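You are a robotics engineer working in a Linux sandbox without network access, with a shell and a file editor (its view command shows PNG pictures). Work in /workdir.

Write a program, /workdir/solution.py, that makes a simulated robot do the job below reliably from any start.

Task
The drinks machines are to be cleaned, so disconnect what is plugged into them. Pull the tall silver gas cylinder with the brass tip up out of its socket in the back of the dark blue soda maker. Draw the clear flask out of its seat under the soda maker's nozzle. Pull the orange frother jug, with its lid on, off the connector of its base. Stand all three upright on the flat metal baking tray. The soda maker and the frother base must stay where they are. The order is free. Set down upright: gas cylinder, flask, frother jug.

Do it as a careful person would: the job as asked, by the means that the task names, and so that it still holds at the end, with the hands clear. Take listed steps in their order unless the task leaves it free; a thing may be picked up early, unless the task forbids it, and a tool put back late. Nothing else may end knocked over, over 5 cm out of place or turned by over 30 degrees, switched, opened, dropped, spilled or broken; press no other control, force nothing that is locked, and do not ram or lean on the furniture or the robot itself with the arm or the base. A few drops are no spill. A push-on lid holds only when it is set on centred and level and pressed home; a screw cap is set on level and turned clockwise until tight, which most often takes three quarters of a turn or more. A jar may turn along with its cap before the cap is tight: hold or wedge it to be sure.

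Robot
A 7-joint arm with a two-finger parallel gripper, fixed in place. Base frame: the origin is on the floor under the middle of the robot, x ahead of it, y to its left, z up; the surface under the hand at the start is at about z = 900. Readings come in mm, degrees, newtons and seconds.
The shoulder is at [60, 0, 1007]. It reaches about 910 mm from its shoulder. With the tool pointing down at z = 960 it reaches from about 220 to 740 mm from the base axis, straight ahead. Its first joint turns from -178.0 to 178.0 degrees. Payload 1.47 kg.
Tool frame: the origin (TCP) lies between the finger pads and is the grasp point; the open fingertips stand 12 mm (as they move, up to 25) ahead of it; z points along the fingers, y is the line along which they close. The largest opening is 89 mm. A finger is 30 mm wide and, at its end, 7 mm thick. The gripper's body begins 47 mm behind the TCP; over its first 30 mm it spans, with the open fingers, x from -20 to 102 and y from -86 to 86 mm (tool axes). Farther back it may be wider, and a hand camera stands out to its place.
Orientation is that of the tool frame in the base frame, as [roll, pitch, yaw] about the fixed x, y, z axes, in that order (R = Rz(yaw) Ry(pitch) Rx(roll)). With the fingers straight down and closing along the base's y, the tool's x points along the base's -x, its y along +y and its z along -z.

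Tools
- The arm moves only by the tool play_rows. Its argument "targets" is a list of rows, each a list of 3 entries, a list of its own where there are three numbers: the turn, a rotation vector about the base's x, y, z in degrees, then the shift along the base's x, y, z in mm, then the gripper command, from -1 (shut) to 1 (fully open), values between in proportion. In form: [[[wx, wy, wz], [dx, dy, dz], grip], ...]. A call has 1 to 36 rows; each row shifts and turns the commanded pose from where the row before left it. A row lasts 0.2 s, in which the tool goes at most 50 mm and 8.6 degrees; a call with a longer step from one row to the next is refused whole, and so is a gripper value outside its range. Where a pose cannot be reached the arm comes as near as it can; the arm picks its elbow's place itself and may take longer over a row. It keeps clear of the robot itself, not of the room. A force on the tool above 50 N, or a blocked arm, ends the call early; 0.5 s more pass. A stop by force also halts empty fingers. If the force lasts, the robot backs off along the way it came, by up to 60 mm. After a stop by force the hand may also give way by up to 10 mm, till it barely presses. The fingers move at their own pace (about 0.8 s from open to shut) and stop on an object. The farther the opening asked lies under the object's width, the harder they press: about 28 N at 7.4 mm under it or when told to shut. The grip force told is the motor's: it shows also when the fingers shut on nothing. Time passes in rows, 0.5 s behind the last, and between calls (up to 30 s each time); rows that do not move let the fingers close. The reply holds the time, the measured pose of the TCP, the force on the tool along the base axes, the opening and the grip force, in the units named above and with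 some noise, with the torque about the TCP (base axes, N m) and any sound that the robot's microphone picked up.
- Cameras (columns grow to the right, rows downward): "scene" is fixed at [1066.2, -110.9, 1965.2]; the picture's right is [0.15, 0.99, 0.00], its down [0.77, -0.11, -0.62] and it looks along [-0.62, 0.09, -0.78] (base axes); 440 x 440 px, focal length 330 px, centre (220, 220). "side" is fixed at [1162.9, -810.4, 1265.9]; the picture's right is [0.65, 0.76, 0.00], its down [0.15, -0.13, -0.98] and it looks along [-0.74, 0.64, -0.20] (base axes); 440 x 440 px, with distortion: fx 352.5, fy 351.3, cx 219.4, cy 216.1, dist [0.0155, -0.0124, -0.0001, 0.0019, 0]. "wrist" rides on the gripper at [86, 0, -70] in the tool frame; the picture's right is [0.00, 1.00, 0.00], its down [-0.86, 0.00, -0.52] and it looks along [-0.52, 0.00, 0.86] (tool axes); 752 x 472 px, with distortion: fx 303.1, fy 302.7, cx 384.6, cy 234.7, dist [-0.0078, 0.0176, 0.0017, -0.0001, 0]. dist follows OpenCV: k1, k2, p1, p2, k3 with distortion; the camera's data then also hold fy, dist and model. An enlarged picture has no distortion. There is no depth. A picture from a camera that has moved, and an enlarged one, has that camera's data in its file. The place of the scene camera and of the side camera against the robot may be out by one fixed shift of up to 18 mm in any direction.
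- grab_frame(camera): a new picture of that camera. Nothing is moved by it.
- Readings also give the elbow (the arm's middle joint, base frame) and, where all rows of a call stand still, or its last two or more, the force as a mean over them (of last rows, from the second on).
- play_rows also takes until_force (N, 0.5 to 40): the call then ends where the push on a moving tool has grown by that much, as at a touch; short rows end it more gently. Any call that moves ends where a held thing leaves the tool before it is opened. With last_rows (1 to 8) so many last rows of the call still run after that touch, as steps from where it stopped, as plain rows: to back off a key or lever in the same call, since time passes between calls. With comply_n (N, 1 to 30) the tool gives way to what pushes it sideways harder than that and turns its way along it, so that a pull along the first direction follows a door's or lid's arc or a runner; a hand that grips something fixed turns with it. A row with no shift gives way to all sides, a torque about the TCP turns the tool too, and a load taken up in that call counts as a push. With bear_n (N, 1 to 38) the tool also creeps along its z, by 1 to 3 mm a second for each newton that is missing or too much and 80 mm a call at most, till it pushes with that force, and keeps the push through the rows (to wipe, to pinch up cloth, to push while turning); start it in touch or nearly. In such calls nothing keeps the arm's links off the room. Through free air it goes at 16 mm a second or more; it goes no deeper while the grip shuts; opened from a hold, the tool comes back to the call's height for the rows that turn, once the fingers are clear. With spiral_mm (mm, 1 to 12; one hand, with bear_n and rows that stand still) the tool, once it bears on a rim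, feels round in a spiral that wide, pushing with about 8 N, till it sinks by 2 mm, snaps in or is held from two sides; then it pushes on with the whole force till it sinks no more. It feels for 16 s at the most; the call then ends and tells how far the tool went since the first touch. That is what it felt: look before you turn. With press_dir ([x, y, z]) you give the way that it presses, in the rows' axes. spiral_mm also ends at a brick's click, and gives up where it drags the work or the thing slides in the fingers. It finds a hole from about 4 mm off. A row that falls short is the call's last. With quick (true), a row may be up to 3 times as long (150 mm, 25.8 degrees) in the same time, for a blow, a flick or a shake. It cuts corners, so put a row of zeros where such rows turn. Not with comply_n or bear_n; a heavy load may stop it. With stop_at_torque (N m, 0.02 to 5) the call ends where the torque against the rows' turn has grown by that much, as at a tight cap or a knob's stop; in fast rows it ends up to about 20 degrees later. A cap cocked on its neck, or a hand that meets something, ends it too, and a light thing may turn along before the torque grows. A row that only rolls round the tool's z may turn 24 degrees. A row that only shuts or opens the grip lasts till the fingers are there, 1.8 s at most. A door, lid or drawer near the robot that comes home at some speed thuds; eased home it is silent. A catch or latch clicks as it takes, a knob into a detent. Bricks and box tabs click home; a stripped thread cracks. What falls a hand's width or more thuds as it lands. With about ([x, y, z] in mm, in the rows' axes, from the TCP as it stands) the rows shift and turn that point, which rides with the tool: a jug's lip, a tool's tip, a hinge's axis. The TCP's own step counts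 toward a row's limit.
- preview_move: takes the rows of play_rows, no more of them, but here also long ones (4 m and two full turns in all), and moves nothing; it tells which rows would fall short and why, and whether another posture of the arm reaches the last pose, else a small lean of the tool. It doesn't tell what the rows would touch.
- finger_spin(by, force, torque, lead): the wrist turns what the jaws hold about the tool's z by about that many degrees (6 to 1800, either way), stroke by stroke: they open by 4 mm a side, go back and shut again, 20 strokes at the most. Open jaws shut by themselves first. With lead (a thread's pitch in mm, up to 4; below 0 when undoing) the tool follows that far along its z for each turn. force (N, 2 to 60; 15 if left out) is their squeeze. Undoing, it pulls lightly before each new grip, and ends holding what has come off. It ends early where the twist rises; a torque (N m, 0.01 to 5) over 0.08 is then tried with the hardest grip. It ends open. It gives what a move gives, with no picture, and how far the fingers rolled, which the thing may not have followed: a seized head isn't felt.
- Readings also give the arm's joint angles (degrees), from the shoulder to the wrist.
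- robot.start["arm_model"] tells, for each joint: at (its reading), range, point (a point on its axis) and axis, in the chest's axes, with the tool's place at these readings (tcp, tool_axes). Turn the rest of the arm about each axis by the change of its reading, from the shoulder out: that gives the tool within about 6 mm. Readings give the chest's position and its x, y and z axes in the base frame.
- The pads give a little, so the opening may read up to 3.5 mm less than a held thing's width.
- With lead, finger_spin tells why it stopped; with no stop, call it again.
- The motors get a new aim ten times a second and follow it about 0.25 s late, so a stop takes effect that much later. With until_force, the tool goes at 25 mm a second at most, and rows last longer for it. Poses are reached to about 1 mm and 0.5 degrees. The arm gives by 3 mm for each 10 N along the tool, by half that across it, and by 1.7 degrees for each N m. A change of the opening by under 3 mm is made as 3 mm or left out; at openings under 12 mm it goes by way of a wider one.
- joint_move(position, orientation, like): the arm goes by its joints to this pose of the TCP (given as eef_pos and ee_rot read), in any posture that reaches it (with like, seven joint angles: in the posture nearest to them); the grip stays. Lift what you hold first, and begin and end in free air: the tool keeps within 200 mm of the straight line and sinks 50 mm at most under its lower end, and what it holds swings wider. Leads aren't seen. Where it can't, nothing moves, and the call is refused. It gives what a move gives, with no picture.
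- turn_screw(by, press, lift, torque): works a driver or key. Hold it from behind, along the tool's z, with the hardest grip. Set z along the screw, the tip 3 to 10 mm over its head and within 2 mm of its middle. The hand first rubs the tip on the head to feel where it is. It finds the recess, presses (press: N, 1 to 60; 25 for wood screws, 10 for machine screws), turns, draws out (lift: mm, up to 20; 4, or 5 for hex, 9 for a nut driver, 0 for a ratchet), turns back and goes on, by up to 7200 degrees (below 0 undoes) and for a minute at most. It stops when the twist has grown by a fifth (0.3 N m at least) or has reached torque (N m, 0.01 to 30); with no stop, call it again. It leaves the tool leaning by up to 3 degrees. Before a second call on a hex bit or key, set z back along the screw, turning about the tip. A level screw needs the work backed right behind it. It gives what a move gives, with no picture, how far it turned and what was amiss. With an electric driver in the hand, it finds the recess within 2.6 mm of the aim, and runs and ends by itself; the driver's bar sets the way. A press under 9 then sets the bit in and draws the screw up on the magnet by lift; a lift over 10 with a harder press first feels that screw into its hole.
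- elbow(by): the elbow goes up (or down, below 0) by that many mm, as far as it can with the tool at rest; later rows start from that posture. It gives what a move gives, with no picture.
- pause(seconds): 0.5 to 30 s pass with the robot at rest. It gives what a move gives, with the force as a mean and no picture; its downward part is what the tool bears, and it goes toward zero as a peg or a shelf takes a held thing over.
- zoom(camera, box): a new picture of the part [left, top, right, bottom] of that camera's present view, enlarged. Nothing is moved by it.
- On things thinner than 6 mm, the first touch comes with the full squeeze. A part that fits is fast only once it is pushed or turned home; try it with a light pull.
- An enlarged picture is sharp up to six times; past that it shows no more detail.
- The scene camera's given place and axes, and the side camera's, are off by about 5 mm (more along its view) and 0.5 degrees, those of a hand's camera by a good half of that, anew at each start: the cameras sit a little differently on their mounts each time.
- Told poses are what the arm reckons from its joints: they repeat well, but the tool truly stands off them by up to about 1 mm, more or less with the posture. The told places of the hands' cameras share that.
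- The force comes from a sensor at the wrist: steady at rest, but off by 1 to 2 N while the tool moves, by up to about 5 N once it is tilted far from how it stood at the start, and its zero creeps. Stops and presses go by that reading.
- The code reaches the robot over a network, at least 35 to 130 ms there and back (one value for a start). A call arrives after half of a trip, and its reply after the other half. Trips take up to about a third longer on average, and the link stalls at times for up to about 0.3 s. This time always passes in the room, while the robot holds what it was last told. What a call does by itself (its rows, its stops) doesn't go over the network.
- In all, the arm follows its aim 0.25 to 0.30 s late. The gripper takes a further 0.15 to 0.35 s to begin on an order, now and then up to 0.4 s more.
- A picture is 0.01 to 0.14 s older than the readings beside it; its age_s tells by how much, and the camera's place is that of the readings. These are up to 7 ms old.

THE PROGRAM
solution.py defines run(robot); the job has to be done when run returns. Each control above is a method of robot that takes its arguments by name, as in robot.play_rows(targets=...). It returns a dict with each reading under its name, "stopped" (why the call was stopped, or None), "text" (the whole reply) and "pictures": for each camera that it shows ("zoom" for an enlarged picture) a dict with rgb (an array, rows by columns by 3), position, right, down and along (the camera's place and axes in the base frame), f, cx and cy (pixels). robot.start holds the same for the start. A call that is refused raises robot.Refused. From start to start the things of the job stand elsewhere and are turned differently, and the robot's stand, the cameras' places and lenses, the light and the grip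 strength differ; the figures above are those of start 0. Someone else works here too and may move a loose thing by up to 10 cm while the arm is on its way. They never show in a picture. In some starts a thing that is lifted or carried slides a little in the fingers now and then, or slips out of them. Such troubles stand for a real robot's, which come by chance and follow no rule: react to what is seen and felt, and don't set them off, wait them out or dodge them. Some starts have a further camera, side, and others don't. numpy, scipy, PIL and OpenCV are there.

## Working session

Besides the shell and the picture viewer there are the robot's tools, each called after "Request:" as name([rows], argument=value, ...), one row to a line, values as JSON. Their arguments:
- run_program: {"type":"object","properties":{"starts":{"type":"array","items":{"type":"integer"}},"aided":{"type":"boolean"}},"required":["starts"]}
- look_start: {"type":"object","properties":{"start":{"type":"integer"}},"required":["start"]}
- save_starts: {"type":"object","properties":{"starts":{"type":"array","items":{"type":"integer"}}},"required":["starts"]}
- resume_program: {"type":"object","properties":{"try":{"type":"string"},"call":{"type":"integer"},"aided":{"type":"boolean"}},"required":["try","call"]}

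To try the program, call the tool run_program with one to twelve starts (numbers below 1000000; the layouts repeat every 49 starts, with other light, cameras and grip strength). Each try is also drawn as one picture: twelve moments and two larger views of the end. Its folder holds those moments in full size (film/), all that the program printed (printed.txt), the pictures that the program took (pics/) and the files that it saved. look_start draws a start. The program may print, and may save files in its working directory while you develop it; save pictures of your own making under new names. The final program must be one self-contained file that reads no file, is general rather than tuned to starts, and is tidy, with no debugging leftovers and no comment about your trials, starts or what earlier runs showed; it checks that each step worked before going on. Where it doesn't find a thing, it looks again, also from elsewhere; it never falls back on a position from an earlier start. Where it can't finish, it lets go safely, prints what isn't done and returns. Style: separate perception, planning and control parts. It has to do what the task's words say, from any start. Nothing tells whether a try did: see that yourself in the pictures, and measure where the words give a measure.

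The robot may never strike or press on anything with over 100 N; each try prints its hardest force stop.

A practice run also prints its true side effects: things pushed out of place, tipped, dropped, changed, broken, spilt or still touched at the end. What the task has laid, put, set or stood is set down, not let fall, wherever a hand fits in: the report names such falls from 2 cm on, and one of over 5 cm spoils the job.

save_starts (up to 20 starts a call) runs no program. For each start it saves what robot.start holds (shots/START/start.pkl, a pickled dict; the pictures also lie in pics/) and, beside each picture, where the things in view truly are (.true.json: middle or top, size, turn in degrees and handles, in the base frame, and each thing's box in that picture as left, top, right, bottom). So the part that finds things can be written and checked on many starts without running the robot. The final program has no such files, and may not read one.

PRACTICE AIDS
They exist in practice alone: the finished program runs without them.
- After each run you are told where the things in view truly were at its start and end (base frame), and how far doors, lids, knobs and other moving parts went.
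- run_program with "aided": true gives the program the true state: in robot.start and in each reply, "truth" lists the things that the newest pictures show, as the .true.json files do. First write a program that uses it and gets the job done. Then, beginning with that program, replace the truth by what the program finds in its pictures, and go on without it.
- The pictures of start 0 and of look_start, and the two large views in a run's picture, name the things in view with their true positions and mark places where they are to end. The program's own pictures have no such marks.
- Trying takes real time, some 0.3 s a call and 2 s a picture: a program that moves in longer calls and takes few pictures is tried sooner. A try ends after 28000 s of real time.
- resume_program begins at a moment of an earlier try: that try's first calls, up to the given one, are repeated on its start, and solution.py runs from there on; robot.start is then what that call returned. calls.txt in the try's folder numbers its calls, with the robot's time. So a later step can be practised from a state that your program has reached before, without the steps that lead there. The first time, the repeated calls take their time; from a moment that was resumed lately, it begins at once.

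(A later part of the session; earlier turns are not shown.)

View /workdir/dev/m1.png

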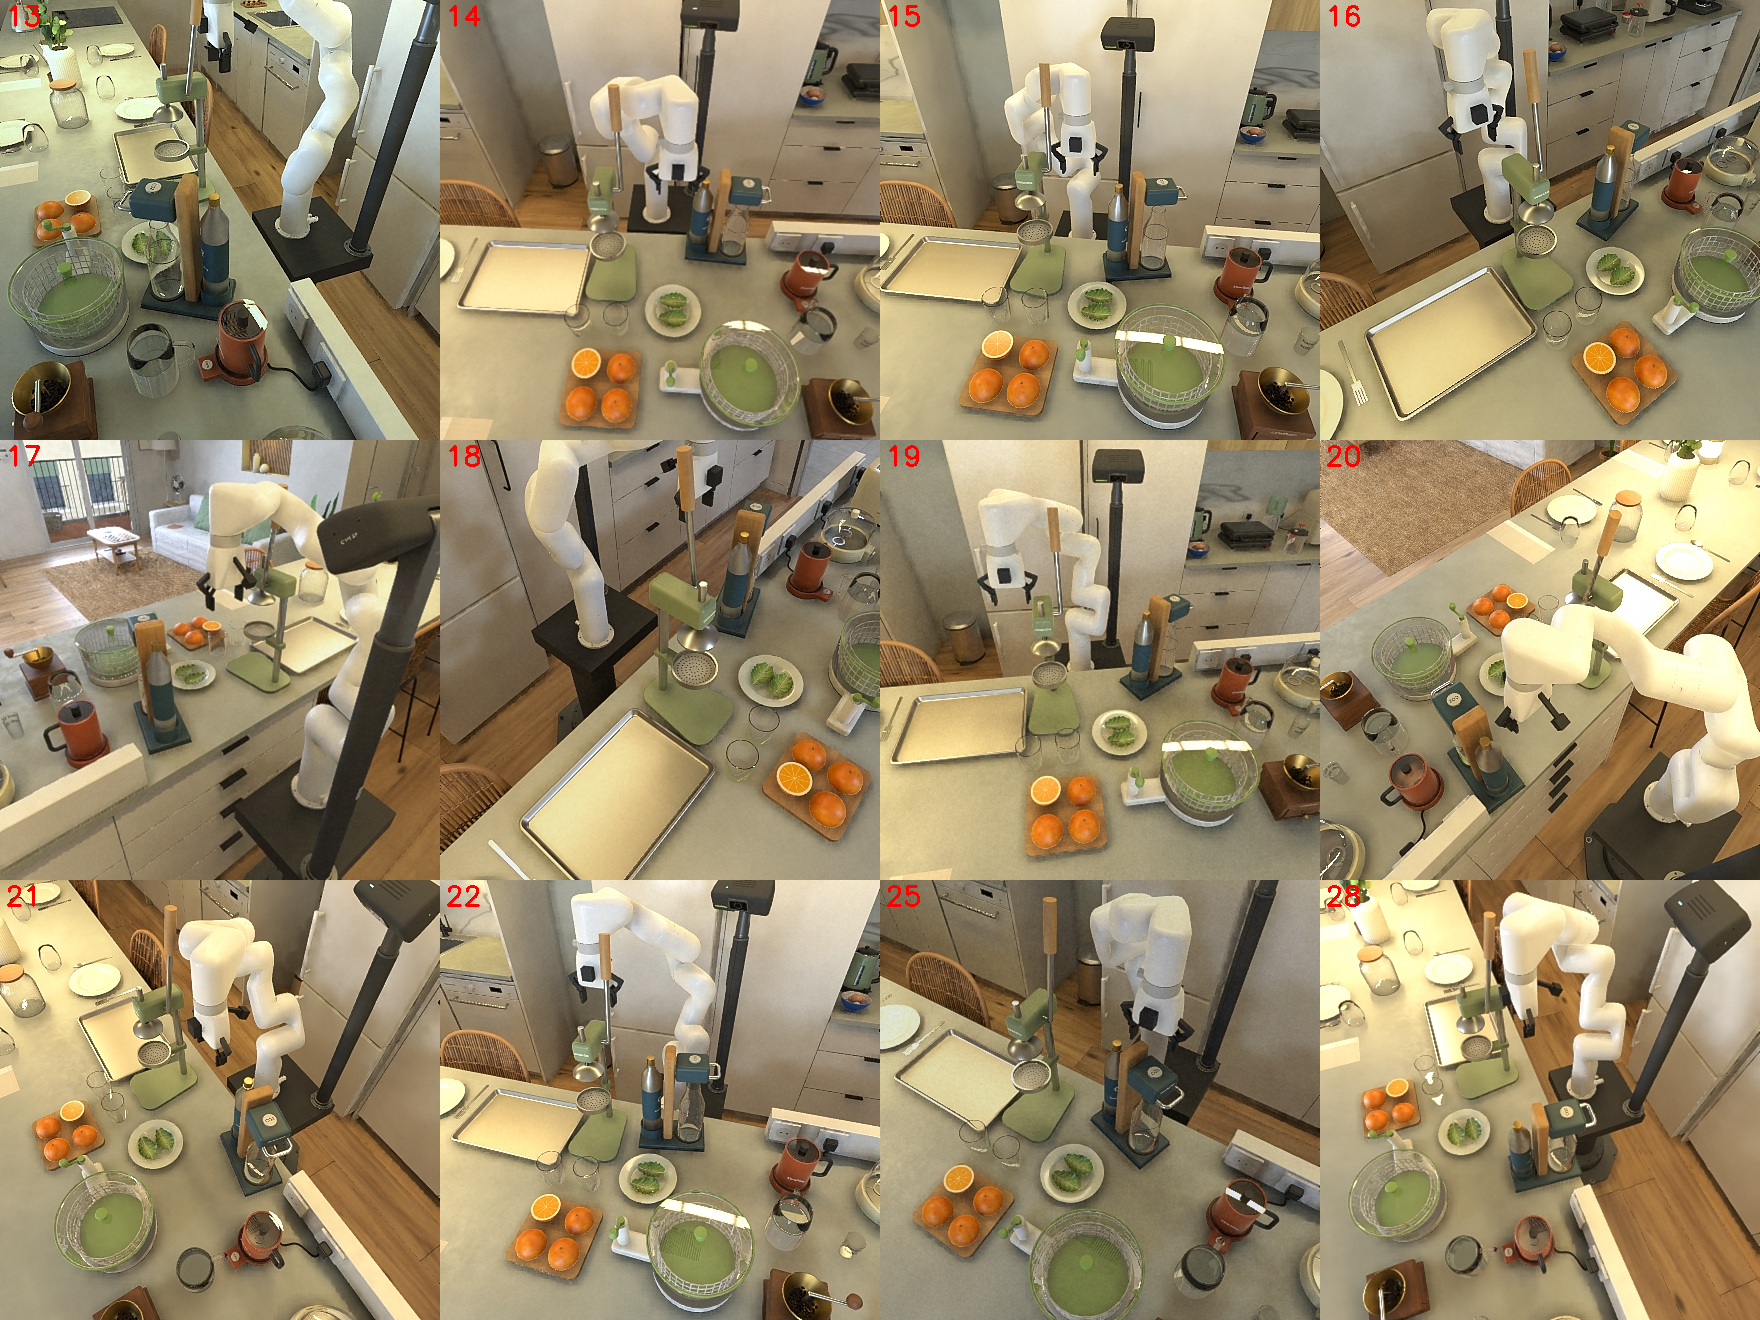

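View /workdir/dev/m2.png

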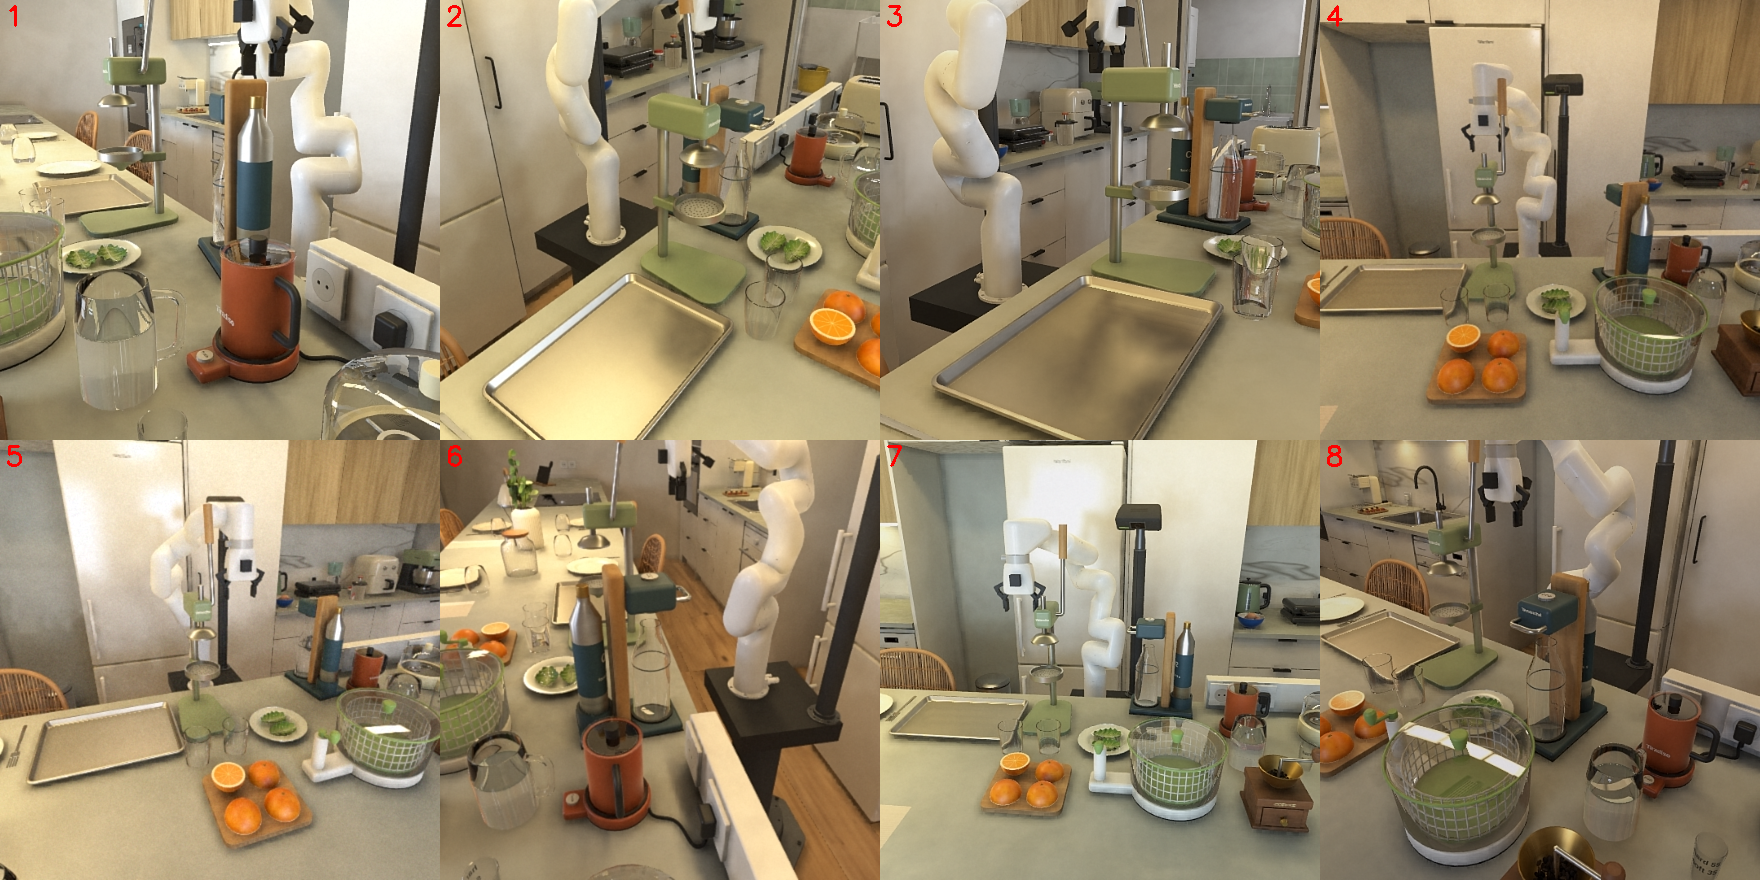

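```bash
cd /workdir; cat > solution.py <<'E'
import numpy as np, cv2, json
def proj(p,P):
    d=np.array(P)-p['position']; z=d@p['along']
    return np.array([p['cx']+p['f']*(d@p['right'])/z, p['cy']+p['f']*(d@p['down'])/z]), z
def run(robot):
    s=robot.start
    print(s.keys())
    print(json.dumps(s['truth'])[:600])
    T={t['name']:t for t in (s['truth'] if isinstance(s['truth'],list) else s['truth']['things'])}
    for cam in ['scene','side']:
        p=s['pictures'][cam]
        for n,half in [('soda maker',200),('frother jug',110)]:
            if n not in T: continue
            uv,z=proj(p,T[n]['centre']); r=half*p['f']/z
            box=[int(max(0,uv[0]-r)),int(max(0,uv[1]-r)),int(min(440,uv[0]+r)),int(min(440,uv[1]+r))]
            try:
                o=robot.zoom(camera=cam,box=box)
                print(cam,n,box,{a:(b if a!='rgb' else b.shape) for a,b in o['pictures']['zoom'].items()})
            except robot.Refused as e: print(e)
    print(o['text'])
E
```

```text
(no output)
```

Request:
run_program(starts=[6], aided=true)

```text
start 6: the program ran to its end; ended at 0 s after 4 calls; force stops 0; side effects: none; picture: runs/003_start6/film.png
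truly, at the start (base frame, mm): gas cylinder middle [536.0, 294.0, 1073.0], turned -85.0 degrees; baking tray middle [520.0, -408.0, 909.0], turned -90.0 degrees; soda flask middle [413.0, 283.0, 1028.0], turned -85.0 degrees; frother jug middle [510.0, 522.0, 987.0], turned 90.0 degrees; soda maker middle [467.0, 288.0, 1075.0], turned -85.0 degrees; milk frother base middle [527.0, 500.0, 915.0], turned 90.0 degrees; citrus press lever middle [422.0, -71.0, 1428.0], turned to -0.0 degrees (shut 0.0, open 105.0); citrus press ram middle [500.0, -120.0, 1209.0], slid to -0.0 (shut 0.0, open 85.0); lever citrus press middle [485.0, -120.0, 1095.0], turned 90.0 degrees
truly, at the end (base frame, mm): gas cylinder middle [536.0, 294.0, 1073.0], turned -85.0 degrees; baking tray middle [520.0, -408.0, 909.0], turned -90.0 degrees; soda flask middle [413.0, 283.0, 1028.0], turned -85.0 degrees; frother jug middle [510.0, 522.0, 987.0], turned 90.0 degrees; soda maker middle [467.0, 288.0, 1075.0], turned -85.0 degrees; milk frother base middle [527.0, 500.0, 915.0], turned 90.0 degrees; citrus press lever middle [422.0, -71.0, 1428.0], turned to -0.0 degrees (shut 0.0, open 105.0); citrus press ram middle [500.0, -120.0, 1209.0], slid to -0.0 (shut 0.0, open 85.0); lever citrus press middle [485.0, -120.0, 1095.0], turned 90.0 degrees
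truly, parts that move: citrus press lever turns from 0 (shut) to 105 (open) degrees: -0 at the start, -0 to -0 on the way, -0 at the end; citrus press ram slides from 0 (shut) to 85 (open) mm: -0 at the start, -0 to -0 on the way, -0 at the end
dict_keys(['stopped', 'text', 'clock', 'eef_pos', 'ee_rot', 'ft_force', 'torque', 'gripper_width', 'gripper_force', 'joint angles', 'elbow', 'chest position', 'chest axes', 'truth', 'pictures', 'arm_model'])
[{"name": "gas cylinder", "centre": [536.0, 294.0, 1073.0], "size": [60.0, 60.0, 305.0], "yaw": -85.0, "tilt": 0, "foot_top_z": [920.0, 1225.0]}, {"name": "baking tray", "centre": [520.0, -408.0, 909.0], "size": [390.0, 270.0, 18.0], "yaw": -90.0, "tilt": 0, "foot_top_z": [900.0, 918.0]}, {"name": "soda flask", "centre": [413.0, 283.0, 1028.0], "size": [80.0, 78.0, 215.0], "yaw": -85.0, "tilt": 0, "foot_top_z": [920.0, 1135.0]}, {"name": "frother jug", "centre": [510.0, 522.0, 987.0], "size": [136.0, 92.0, 125.0], "yaw": 90.0, "tilt": 0, "foot_top_z": [924.0, 1049.0], "handles": [[510.0, 582.0
scene soda maker [243, 163, 364, 284] {'position': array([1180.7, -144.2, 1829.2]), 'right': array([0.2034, 0.9791, 0.    ]), 'down': array([ 0.6684, -0.1388, -0.7307]), 'along': array([-0.7155,  0.1486, -0.6827]), 'f': 1199.9, 'cx': -83.6, 'cy': 207.3, 'age_s': 0.121, 'rgb': (440, 440, 3)}
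scene frother jug [336, 209, 398, 272] {'position': array([1180.7, -144.2, 1829.2]), 'right': array([0.2034, 0.9791, 0.    ]), 'down': array([ 0.6684, -0.1388, -0.7307]), 'along': array([-0.7155,  0.1486, -0.6827]), 'f': 2304.5, 'cx': -806.7, 'cy': 76.8, 'age_s': 0.092, 'rgb': (440, 440, 3)}
side soda maker [87, 117, 288, 318] {'position': array([ 533.2,  977.6, 1484.8]), 'right': array([-0.9829,  0.1839,  0.    ]), 'down': array([ 0.0931,  0.4974, -0.8625]), 'along': array([-0.1586, -0.8478, -0.506 ]), 'f': 879.8, 'cx': 289.6, 'cy': 216.8, 'age_s': 0.104, 'rgb': (440, 440, 3)}
side frother jug [112, 272, 250, 411] {'position': array([ 533.2,  977.6, 1484.8]), 'right': array([-0.9829,  0.1839,  0.    ]), 'down': array([ 0.0931,  0.4974, -0.8625]), 'along': array([-0.1586, -0.8478, -0.506 ]), 'f': 1275.7, 'cx': 341.5, 'cy': -177.5, 'age_s': 0.107, 'rgb': (440, 440, 3)}
3.17 times; it has an f, cx and cy of its own
```

```bash
cd /workdir; ls runs/003_start6 runs/003_start6/*; cat runs/003_start6/calls.txt; python3 -c "
import cv2,glob,numpy as np
f=sorted(glob.glob('runs/003_start6/pics/*zoom*.png'))
ims=[cv2.resize(cv2.imread(x),None,fx=1.7,fy=1.7,interpolation=cv2.INTER_CUBIC) for x in f]
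cv2.imwrite('dev/m1.png',np.vstack([np.hstack(ims[:2]),np.hstack(ims[2:])]))"
```

```text
runs/003_start6/calls.txt
runs/003_start6/film.png
runs/003_start6/printed.txt
runs/003_start6/solution.py

runs/003_start6:
calls.txt
film
film.png
pics
printed.txt
solution.py

runs/003_start6/film:
00_0s.png
01_0s.png
02_0s.png
03_0s.png
04_0s.png
05_0s.png
06_0s.png
07_0s.png
08_0s.png
09_0s.png
10_0s.png
11_0s.png

runs/003_start6/pics:
000_scene.json
000_scene.png
000_side.json
000_side.png
000_wrist.json
000_wrist.png
001_zoom.json
001_zoom.png
002_zoom.json
002_zoom.png
003_zoom.json
003_zoom.png
004_zoom.json
004_zoom.png
1 0.1 s zoom
2 0.1 s zoom
3 0.2 s zoom
4 0.2 s zoom
```

View /workdir/dev/m1.png

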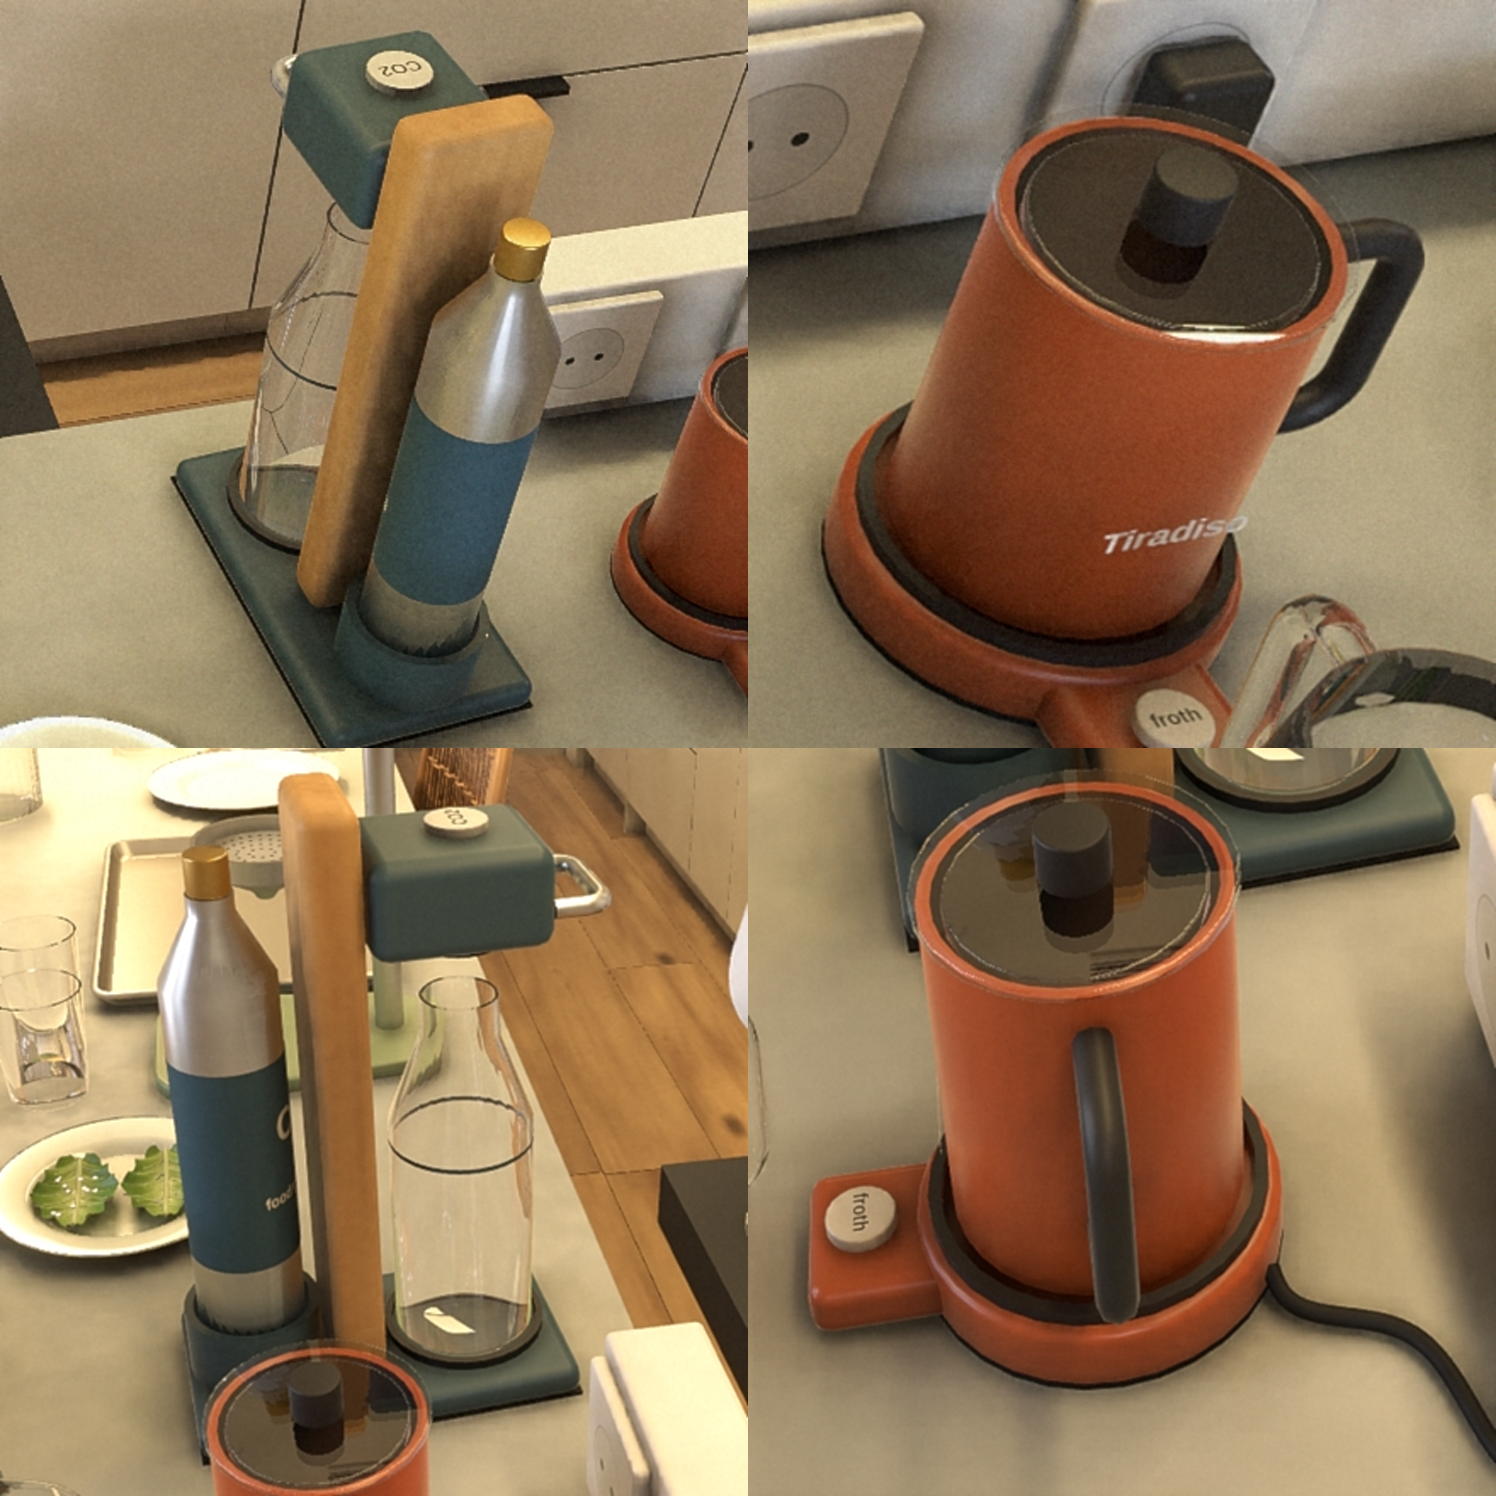

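```bash
cd /workdir; cat > dev/zero.py <<'E'
import pickle,numpy as np
from scipy.spatial.transform import Rotation as Ro
np.set_printoptions(precision=2,suppress=True,linewidth=150)
for i in [0,1,4,8]:
    s=pickle.load(open(f'shots/{i}/start.pkl','rb')); m=s['arm_model']
    P=np.array(m['point']);A=np.array(m['axis']);q=np.radians(m['at'])
    R=np.eye(3);t=np.zeros(3);out=[]
    for j in range(7):
        p=R@P[j]+t;a=R@A[j];out.append(np.r_[p,a])
        Rj=Ro.from_rotvec(-q[j]*a/np.linalg.norm(a)).as_matrix()
        R=Rj@R;t=Rj@(t-p)+p
    print(np.array(out)); print(R@m['tcp']+t, R@np.array(m['tool_axes']).T)
E
python3 dev/zero.py; grep -h -A12 "frother lid" -o shots/1/pics/*.true.json | head -2; python3 - <<'E'
import json,glob
seen={}
for f in sorted(glob.glob('/workdir/shots/*/pics/*.true.json')):
    T=json.load(open(f))['things']
    ref=[t for t in T if t['name']=='lever citrus press']
    for t in T:
        if t['name'] not in seen and ref:
            seen[t['name']]=1; print(f.split('/')[3],ref[0]['centre'],t)
E
```

```text
[[ 60.     0.     0.     0.     0.     1.  ]
 [ 60.     0.     0.    -0.     1.     0.  ]
 [ 60.03  -0.   293.03   0.     0.     1.  ]
 [112.53   0.03 292.99  -0.     1.     0.  ]
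 [ 35.12  -0.02 635.5    0.    -0.     1.  ]
 [ 35.12  -0.02 635.5    0.     1.     0.  ]
 [-40.82  -0.02 732.51   0.    -0.     1.  ]]
[-40.72  -0.02 882.31] [[-1. -0.  0.]
 [ 0. -1. -0.]
 [ 0. -0.  1.]]
[[ 60.     0.     0.     0.     0.     1.  ]
 [ 60.     0.     0.     0.     1.     0.  ]
 [ 60.    -0.04 292.97   0.    -0.     1.  ]
 [112.5   -0.03 293.04   0.     1.    -0.  ]
 [ 35.    -0.03 635.54  -0.     0.     1.  ]
 [ 35.    -0.03 635.54   0.     1.    -0.  ]
 [-41.04   0.08 732.61   0.     0.     1.  ]]
[-40.99   0.12 882.42] [[-1. -0.  0.]
 [ 0. -1.  0.]
 [ 0.  0.  1.]]
[[ 60.     0.     0.     0.     0.     1.  ]
 [ 60.     0.     0.    -0.     1.     0.  ]
 [ 60.     0.02 293.04   0.    -0.     1.  ]
 [112.53   0.06 293.04  -0.     1.    -0.  ]
 [ 35.03  -0.04 635.54   0.    -0.     1.  ]
 [ 35.03  -0.04 635.54  -0.     1.    -0.  ]
 [-40.97  -0.01 732.6   -0.     0.     1.  ]]
[-41.02   0.04 882.4 ] [[-1.  0. -0.]
 [-0. -1.  0.]
 [-0.  0.  1.]]
[[ 60.     0.     0.     0.     0.     1.  ]
 [ 60.     0.     0.    -0.     1.     0.  ]
 [ 60.05  -0.04 293.     0.     0.     1.  ]
 [112.57   0.03 293.     0.     1.    -0.  ]
 [ 35.09   0.06 635.45   0.     0.     1.  ]
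 [ 35.09   0.06 635.45   0.     1.    -0.  ]
 [-40.93   0.06 732.41   0.     0.     1.  ]]
[-40.96   0.04 882.21] [[-1. -0.  0.]
 [ 0. -1.  0.]
 [ 0.  0.  1.]]
frother lid
--
0 [535.0, -170.0, 1095.0] {'name': 'gas cylinder', 'centre': [396.0, 281.0, 1073.0], 'size': [60.0, 60.0, 305.0], 'yaw': 97.0, 'tilt': 0, 'foot_top_z': [920.0, 1225.0], 'box': [290, 181, 318, 240]}
0 [535.0, -170.0, 1095.0] {'name': 'baking tray', 'centre': [570.0, -458.0, 909.0], 'size': [390.0, 270.0, 18.0], 'yaw': -90.0, 'tilt': 0, 'foot_top_z': [900.0, 918.0], 'box': [29, 268, 157, 360]}
0 [535.0, -170.0, 1095.0] {'name': 'soda flask', 'centre': [518.0, 295.0, 1028.0], 'size': [80.0, 78.0, 215.0], 'yaw': 97.0, 'tilt': 0, 'foot_top_z': [920.0, 1135.0], 'box': [300, 229, 332, 276]}
0 [535.0, -170.0, 1095.0] {'name': 'frother jug', 'centre': [560.0, 472.0, 987.0], 'size': [136.0, 92.0, 125.0], 'yaw': 90.0, 'tilt': 0, 'foot_top_z': [924.0, 1049.0], 'handles': [[560.0, 532.0, 996.0]], 'box': [343, 240, 390, 282]}
0 [535.0, -170.0, 1095.0] {'name': 'soda maker', 'centre': [464.0, 289.0, 1075.0], 'size': [124.0, 218.0, 350.0], 'yaw': 97.0, 'tilt': 0, 'foot_top_z': [900.0, 1250.0], 'box': [278, 186, 336, 286]}
0 [535.0, -170.0, 1095.0] {'name': 'milk frother base', 'centre': [577.0, 450.0, 915.0], 'size': [116.0, 150.0, 29.0], 'yaw': 90.0, 'tilt': 0, 'foot_top_z': [900.0, 929.0], 'box': [338, 259, 373, 297]}
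0 [535.0, -170.0, 1095.0] {'name': 'citrus press ram', 'centre': [550.0, -170.0, 1209.0], 'moves': 'slides', 'axis': [0.0, 0.0, -1.0], 'now': -0.0, 'shut_open': [0.0, 85.0], 'box': [159, 215, 190, 263]}
0 [535.0, -170.0, 1095.0] {'name': 'citrus press lever', 'centre': [472.0, -121.0, 1428.0], 'handles': [[463.0, -120.0, 1485.0]], 'moves': 'turns', 'axis': [0.0, 1.0, 0.0], 'pivot': [500.0, -130.0, 1260.0], 'now': -0.0, 'shut_open': [0.0, 105.0], 'box': [171, 121, 191, 220]}
0 [535.0, -170.0, 1095.0] {'name': 'lever citrus press', 'centre': [535.0, -170.0, 1095.0], 'size': [168.0, 230.0, 390.0], 'yaw': 90.0, 'tilt': 0, 'foot_top_z': [900.0, 1290.0], 'box': [159, 196, 210, 324]}
0 [535.0, -170.0, 1095.0] {'name': 'gas key', 'centre': [518.0, 295.0, 1228.0], 'handles': [[518.0, 295.0, 1231.0]], 'moves': 'slides', 'axis': [0.0, 0.0, -1.0], 'now': -0.0, 'shut_open': [0.0, 3.0], 'box': [327, 208, 339, 217]}
0 [535.0, -170.0, 1095.0] {'name': 'soda maker head', 'centre': [515.0, 295.0, 1197.0], 'handles': [[587.0, 303.0, 1190.0]], 'moves': 'slides', 'axis': [0.0, 0.0, -1.0], 'now': 0.4, 'shut_open': [0.0, 30.0], 'box': [310, 200, 350, 242]}
0 [535.0, -170.0, 1095.0] {'name': 'lettuce heart leaf', 'centre': [640.0, 35.0, 911.0], 'size': [87.0, 57.0, 13.0], 'yaw': 90.0, 'tilt': 0, 'foot_top_z': [905.0, 918.0], 'box': [234, 300, 259, 317]}
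0 [535.0, -170.0, 1095.0] {'name': 'salad plate', 'centre': [670.0, 35.0, 910.0], 'size': [176.0, 176.0, 20.0], 'yaw': 90.0, 'tilt': 0, 'foot_top_z': [900.0, 920.0], 'box': [222, 293, 275, 345]}
1 [485.0, -170.0, 1095.0] {'name': 'frother lid', 'centre': [510.0, 450.0, 1057.0], 'size': [96.0, 96.0, 28.0], 'yaw': 90.0, 'tilt': 0, 'foot_top_z': [1043.0, 1071.0], 'box': [352, 149, 380, 169]}
12 [535.0, -70.0, 1095.0] {'name': 'juice glass', 'centre': [730.0, -30.0, 945.0], 'size': [72.0, 68.0, 90.0], 'yaw': 180.0, 'tilt': 0, 'foot_top_z': [900.0, 990.0], 'box': [232, 300, 258, 335]}
```

```bash
cd /workdir; cat > dev/lib.py <<'E'
import numpy as np, cv2, json, pickle, glob
from scipy.spatial.transform import Rotation as Ro
np.set_printoptions(precision=2,suppress=True,linewidth=150)
PTS=np.array([[60,0,0],[60,0,0],[60,0,293],[112.5,0,293],[35,0,635.5],[35,0,635.5],[-41,0,732.5]],float)+[0,0,1007]
AX=np.array([[0,0,1],[0,1,0],[0,0,1],[0,1,0],[0,0,1],[0,1,0],[0,0,1]],float)
TCP=np.array([-41,0,882.4+1007]);TR=np.diag([-1.,-1,1])
def frames(qd):
    R=np.eye(3);t=np.zeros(3);out=[(R,t)]
    for j in range(7):
        Rj=Ro.from_rotvec(np.radians(qd[j])*AX[j]).as_matrix()
        t=t+R@(PTS[j]-Rj@PTS[j]);R=R@Rj;out.append((R,t))
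    return out
def proj(p,P):
    d=np.atleast_2d(P)-np.array(p['position']); z=d@np.array(p['along'])
    x=d@np.array(p['right'])/z;y=d@np.array(p['down'])/z
    if 'dist' in p:
        k1,k2,p1,p2,k3=p['dist'];r=x*x+y*y;g=1+k1*r+k2*r*r
        x,y=x*g+2*p1*x*y+p2*(r+2*x*x),y*g+p1*(r+2*y*y)+2*p2*x*y
    return np.c_[p['cx']+p['f']*x,p['cy']+p.get('fy',p['f'])*y],z
def ray(p,uv):
    uv=np.atleast_2d(np.array(uv,float))
    K=np.array([[p['f'],0,p['cx']],[0,p.get('fy',p['f']),p['cy']],[0,0,1]])
    n=cv2.undistortPoints(uv[:,None],K,np.array(p.get('dist',[0,0,0,0,0]),float))[:,0]
    d=n[:,:1]*p['right']+n[:,1:]*p['down']+np.array(p['along'])
    return d/np.linalg.norm(d,axis=1,keepdims=True)
def load(f):
    p=json.load(open(f.replace('.png','.json')))
    p={k:(np.array(v) if isinstance(v,list) else v) for k,v in p.items()}
    p['rgb']=cv2.imread(f)[:,:,::-1].copy();return p
def start(i): return pickle.load(open(f'/workdir/shots/{i}/start.pkl','rb'))
def truth(i):
    T={}
    for f in glob.glob(f'/workdir/shots/{i}/pics/*.true.json'):
        for t in json.load(open(f))['things']: T[t['name']]=t
    return T
def grid(ims,n,out):
    h=max(i.shape[0] for i in ims);w=max(i.shape[1] for i in ims)
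    ims=[cv2.copyMakeBorder(i,0,h-i.shape[0],0,w-i.shape[1],0) for i in ims]
    while len(ims)%n: ims.append(ims[0]*0)
    cv2.imwrite(out,np.vstack([np.hstack(ims[k:k+n]) for k in range(0,len(ims),n)]))
E
cat > solution.py <<'E'
import numpy as np, cv2, json, time
from scipy.spatial.transform import Rotation as Ro
PTS=np.array([[60,0,0],[60,0,0],[60,0,293],[112.5,0,293],[35,0,635.5],[35,0,635.5],[-41,0,732.5]],float)+[0,0,1007]
AX=np.array([[0,0,1],[0,1,0],[0,0,1],[0,1,0],[0,0,1],[0,1,0],[0,0,1]],float)
TCP=np.array([-41,0,882.4+1007]);TR=np.diag([-1.,-1,1])
def frames(qd):
    R=np.eye(3);t=np.zeros(3);out=[(R,t)]
    for j in range(7):
        Rj=Ro.from_rotvec(np.radians(qd[j])*AX[j]).as_matrix()
        t=t+R@(PTS[j]-Rj@PTS[j]);R=R@Rj;out.append((R,t))
    return out
def proj(p,P):
    d=np.array(P)-p['position']; z=d@p['along']
    return np.array([p['cx']+p['f']*(d@p['right'])/z, p['cy']+p['f']*(d@p['down'])/z]), z
def go(robot,q):
    R,t=frames(q)[7]
    t0=time.time()
    o=robot.joint_move(position=(R@TCP+t).tolist(),orientation=Ro.from_matrix(R@TR).as_euler('xyz',degrees=True).tolist(),like=list(map(float,q)))
    print('asked',q,(R@TCP+t).round(1),'real',round(time.time()-t0,2)); print(o['text'])
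    return o
def zoom(robot,cam,P,half):
    p=robot.start['pictures'][cam]
    uv,z=proj(p,P); r=half*p['f']/z
    box=[int(max(0,uv[0]-r)),int(max(0,uv[1]-r)),int(min(440,uv[0]+r)),int(min(440,uv[1]+r))]
    try: robot.zoom(camera=cam,box=box)
    except robot.Refused as e: print(e)
def run(robot):
    q=np.array(robot.start['joint angles'])
    log=[]
    for qq in [[-30,-25,0,80,0,125,142],[-30,-25,0,80,0,125,100],[-30,-25,0,80,0,125,97],[0,-30,0,100,0,110,90],[0,-30,0,100,0,110,0],[45,-30,0,100,0,110,0],[90,-30,0,100,0,110,0],[90,-30,0,100,0,110,90],[90,0,0,110,0,70,0],[90,0,0,110,40,70,0]]:
        o=go(robot,qq)
        if qq[0]>=0:
            for cam in ['scene','side']:
                zoom(robot,cam,np.array([60,0,1200.])*0.5+0.5*np.array(o['eef_pos']),400); log.append(o['joint angles'])
                zoom(robot,cam,np.array(o['eef_pos'])+[0,0,110],190); log.append(o['joint angles'])
    json.dump(log,open('log.json','w'))
E
```

```text
(no output)
```

Request:
run_program(starts=[4])

```text
start 4: the program ran to its end; ended at 20 s after 38 calls; force stops 0; side effects: none; picture: runs/004_start4/film.png
truly, at the start (base frame, mm): gas cylinder middle [640.0, 326.0, 1073.0], turned -77.0 degrees; baking tray middle [570.0, -408.0, 909.0], turned -90.0 degrees; soda flask middle [521.0, 298.0, 1028.0], turned -77.0 degrees; frother jug middle [560.0, 522.0, 987.0], turned 90.0 degrees; soda maker middle [573.0, 310.0, 1075.0], turned -77.0 degrees; milk frother base middle [577.0, 500.0, 915.0], turned 90.0 degrees; citrus press lever middle [472.0, -71.0, 1428.0], turned to -0.0 degrees (shut 0.0, open 105.0); citrus press ram middle [550.0, -120.0, 1209.0], slid to -0.0 (shut 0.0, open 85.0); lever citrus press middle [535.0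, -120.0, 1095.0], turned 90.0 degrees
truly, at the end (base frame, mm): gas cylinder middle [640.0, 326.0, 1073.0], turned -77.0 degrees; baking tray middle [570.0, -408.0, 909.0], turned -90.0 degrees; soda flask middle [521.0, 298.0, 1028.0], turned -77.0 degrees; frother jug middle [560.0, 522.0, 987.0], turned 90.0 degrees; soda maker middle [573.0, 310.0, 1075.0], turned -77.0 degrees; milk frother base middle [577.0, 500.0, 915.0], turned 90.0 degrees
truly, parts that move: citrus press lever turns from 0 (shut) to 105 (open) degrees: -0 at the start, -0 to -0 on the way, -0 at the end; citrus press ram slides from 0 (shut) to 85 (open) mm: -0 at the start, -0 to -0 on the way, -0 at the end; gas key slides from 0 (shut) to 3 (open) mm: -0 at the start, -0 to -0 on the way, -0 at the end; soda maker head slides from 0 (shut) to 30 (open) mm: 0.4 at the start, 0.4 to 0.4 on the way, 0.4 at the end
 [0, -30, 0, 100, 0, 110, 0] [ 330.3    0.  1230.1] real 3.0
clock: 7.8
eef_pos: [330.1, 0.2, 1229.8]
ee_rot: [179.9, 0.1, 0.1]
ft_force: [-0.1, 0.2, -0.3]
torque: [-0.02, -0.02, -0.01]
gripper_width: 88.8
gripper_force: 0.1
joint angles: [0.2, -29.9, 0.0, 100.0, -0.1, 110.1, 0.0]
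elbow: [-41.0, 0.0, 1287.1]
chest position: [-0.0, 0.0, 1007.1]
chest axes: [[1.0, 0.0, 0.0], [0.0, 1.0, 0.0], [0.0, 0.0, 1.0]]
asked [45, -30, 0, 100, 0, 110, 0] [ 251.1  191.1 1230.1] real 2.45
clock: 10.2
eef_pos: [251.1, 191.2, 1229.7]
ee_rot: [-179.9, 0.0, 45.1]
ft_force: [0.2, 0.4, -0.2]
torque: [-0.06, 0.02, 0.0]
gripper_width: 88.8
gripper_force: 0.1
joint angles: [45.9, -30.1, -0.5, 100.1, -0.2, 109.9, 0.2]
elbow: [-9.8, -73.0, 1286.9]
chest position: [-0.0, 0.0, 1007.1]
chest axes: [[1.0, 0.0, 0.0], [0.0, 1.0, 0.0], [0.0, 0.0, 1.0]]
asked [90, -30, 0, 100, 0, 110, 0] [  60.   270.3 1230.1] real 2.11
clock: 12.3
eef_pos: [58.9, 270.3, 1230.2]
ee_rot: [-180.0, 0.1, 89.9]
ft_force: [-0.1, 0.3, -0.1]
torque: [-0.04, -0.02, 0.01]
gripper_width: 88.8
gripper_force: 0.0
joint angles: [86.5, -30.0, 2.1, 99.9, 1.1, 110.1, -1.3]
elbow: [52.0, -101.0, 1287.1]
chest position: [-0.0, 0.0, 1007.1]
chest axes: [[1.0, 0.0, 0.0], [0.0, 1.0, 0.0], [0.0, 0.0, 1.0]]
asked [90, -30, 0, 100, 0, 110, 90] [  60.   270.3 1230.1] real 3.03
clock: 15.2
eef_pos: [59.8, 270.3, 1230.0]
ee_rot: [-179.9, 0.0, 0.0]
ft_force: [-0.1, 0.1, 0.0]
torque: [-0.02, -0.01, 0.0]
gripper_width: 88.8
gripper_force: 0.1
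joint angles: [84.1, -30.2, 3.3, 100.1, 1.8, 110.0, 87.6]
elbow: [46.0, -101.0, 1287.0]
chest position: [-0.0, 0.0, 1007.1]
chest axes: [[1.0, 0.0, 0.0], [0.0, 1.0, 0.0], [0.0, 0.0, 1.0]]
asked [90, 0, 0, 110, 0, 70, 0] [  60.   476.9 1008.8] real 3.0
clock: 18.0
eef_pos: [60.3, 477.0, 1008.3]
ee_rot: [-179.8, 0.1, 90.0]
ft_force: [0.0, 0.2, -0.1]
torque: [-0.04, 0.0, 0.01]
gripper_width: 88.8
gripper_force: 0.0
joint angles: [91.2, 0.1, -1.4, 110.0, 0.3, 70.0, -0.3]
elbow: [59.8, 53.2, 1300.2]
chest position: [-0.0, 0.0, 1007.1]
chest axes: [[1.0, 0.0, 0.0], [0.0, 1.0, 0.0], [0.0, 0.0, 1.0]]
asked [90, 0, 0, 110, 40, 70, 0] [ -72.4  493.3 1054.1] real 2.04
clock: 19.9
eef_pos: [-72.6, 493.6, 1054.0]
ee_rot: [-143.0, 4.4, 77.1]
ft_force: [0.2, -0.1, -0.3]
torque: [0.02, 0.03, 0.0]
gripper_width: 88.8
gripper_force: 0.1
joint angles: [89.4, 0.0, 0.7, 110.0, 39.7, 69.9, 0.4]
elbow: [59.8, 53.2, 1300.2]
chest position: [-0.0, 0.0, 1007.1]
chest axes: [[1.0, 0.0, 0.0], [0.0, 1.0, 0.0], [0.0, 0.0, 1.0]]
```

```bash
cd /workdir; grep -E "asked|clock|joint" runs/004_start4/printed.txt | head -12; ls runs/004_start4 runs/004_start4/pics | head -20; cat > dev/ov.py <<'E'
import sys; sys.path.insert(0,'dev')
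from lib import *
d='runs/004_start4'
log=json.load(open(d+'/log.json'))
f=sorted(glob.glob(d+'/pics/*zoom.png'))
ims=[cv2.imread(x) for x in f]
grid([ims[k] for k in [0,1,2,3,8,9,10,11,12,13,14,15]],4,'dev/m1.png')
E
python3 dev/ov.py
```

```text
asked [-30, -25, 0, 80, 0, 125, 142] [ 264.3 -117.9 1307.8] real 1.02
clock: 0.9
joint angles: [-32.8, -25.2, 1.4, 80.3, 0.7, 124.9, 140.8]
asked [-30, -25, 0, 80, 0, 125, 100] [ 264.3 -117.9 1307.8] real 1.72
clock: 2.5
joint angles: [-29.6, -25.0, -0.2, 80.1, -0.1, 125.0, 100.0]
asked [-30, -25, 0, 80, 0, 125, 97] [ 264.3 -117.9 1307.8] real 0.92
clock: 3.4
joint angles: [-28.8, -25.0, -0.6, 80.1, -0.3, 125.0, 97.6]
asked [0, -30, 0, 100, 0, 110, 90] [ 330.3    0.  1230.1] real 1.68
clock: 4.9
joint angles: [-1.6, -29.9, 0.9, 100.0, 0.6, 110.1, 89.3]
runs/004_start4:
calls.txt
film
film.png
log.json
pics
printed.txt
solution.py

runs/004_start4/pics:
000_scene.json
000_scene.png
000_side.json
000_side.png
000_wrist.json
000_wrist.png
005_zoom.json
005_zoom.png
006_zoom.json
006_zoom.png
```

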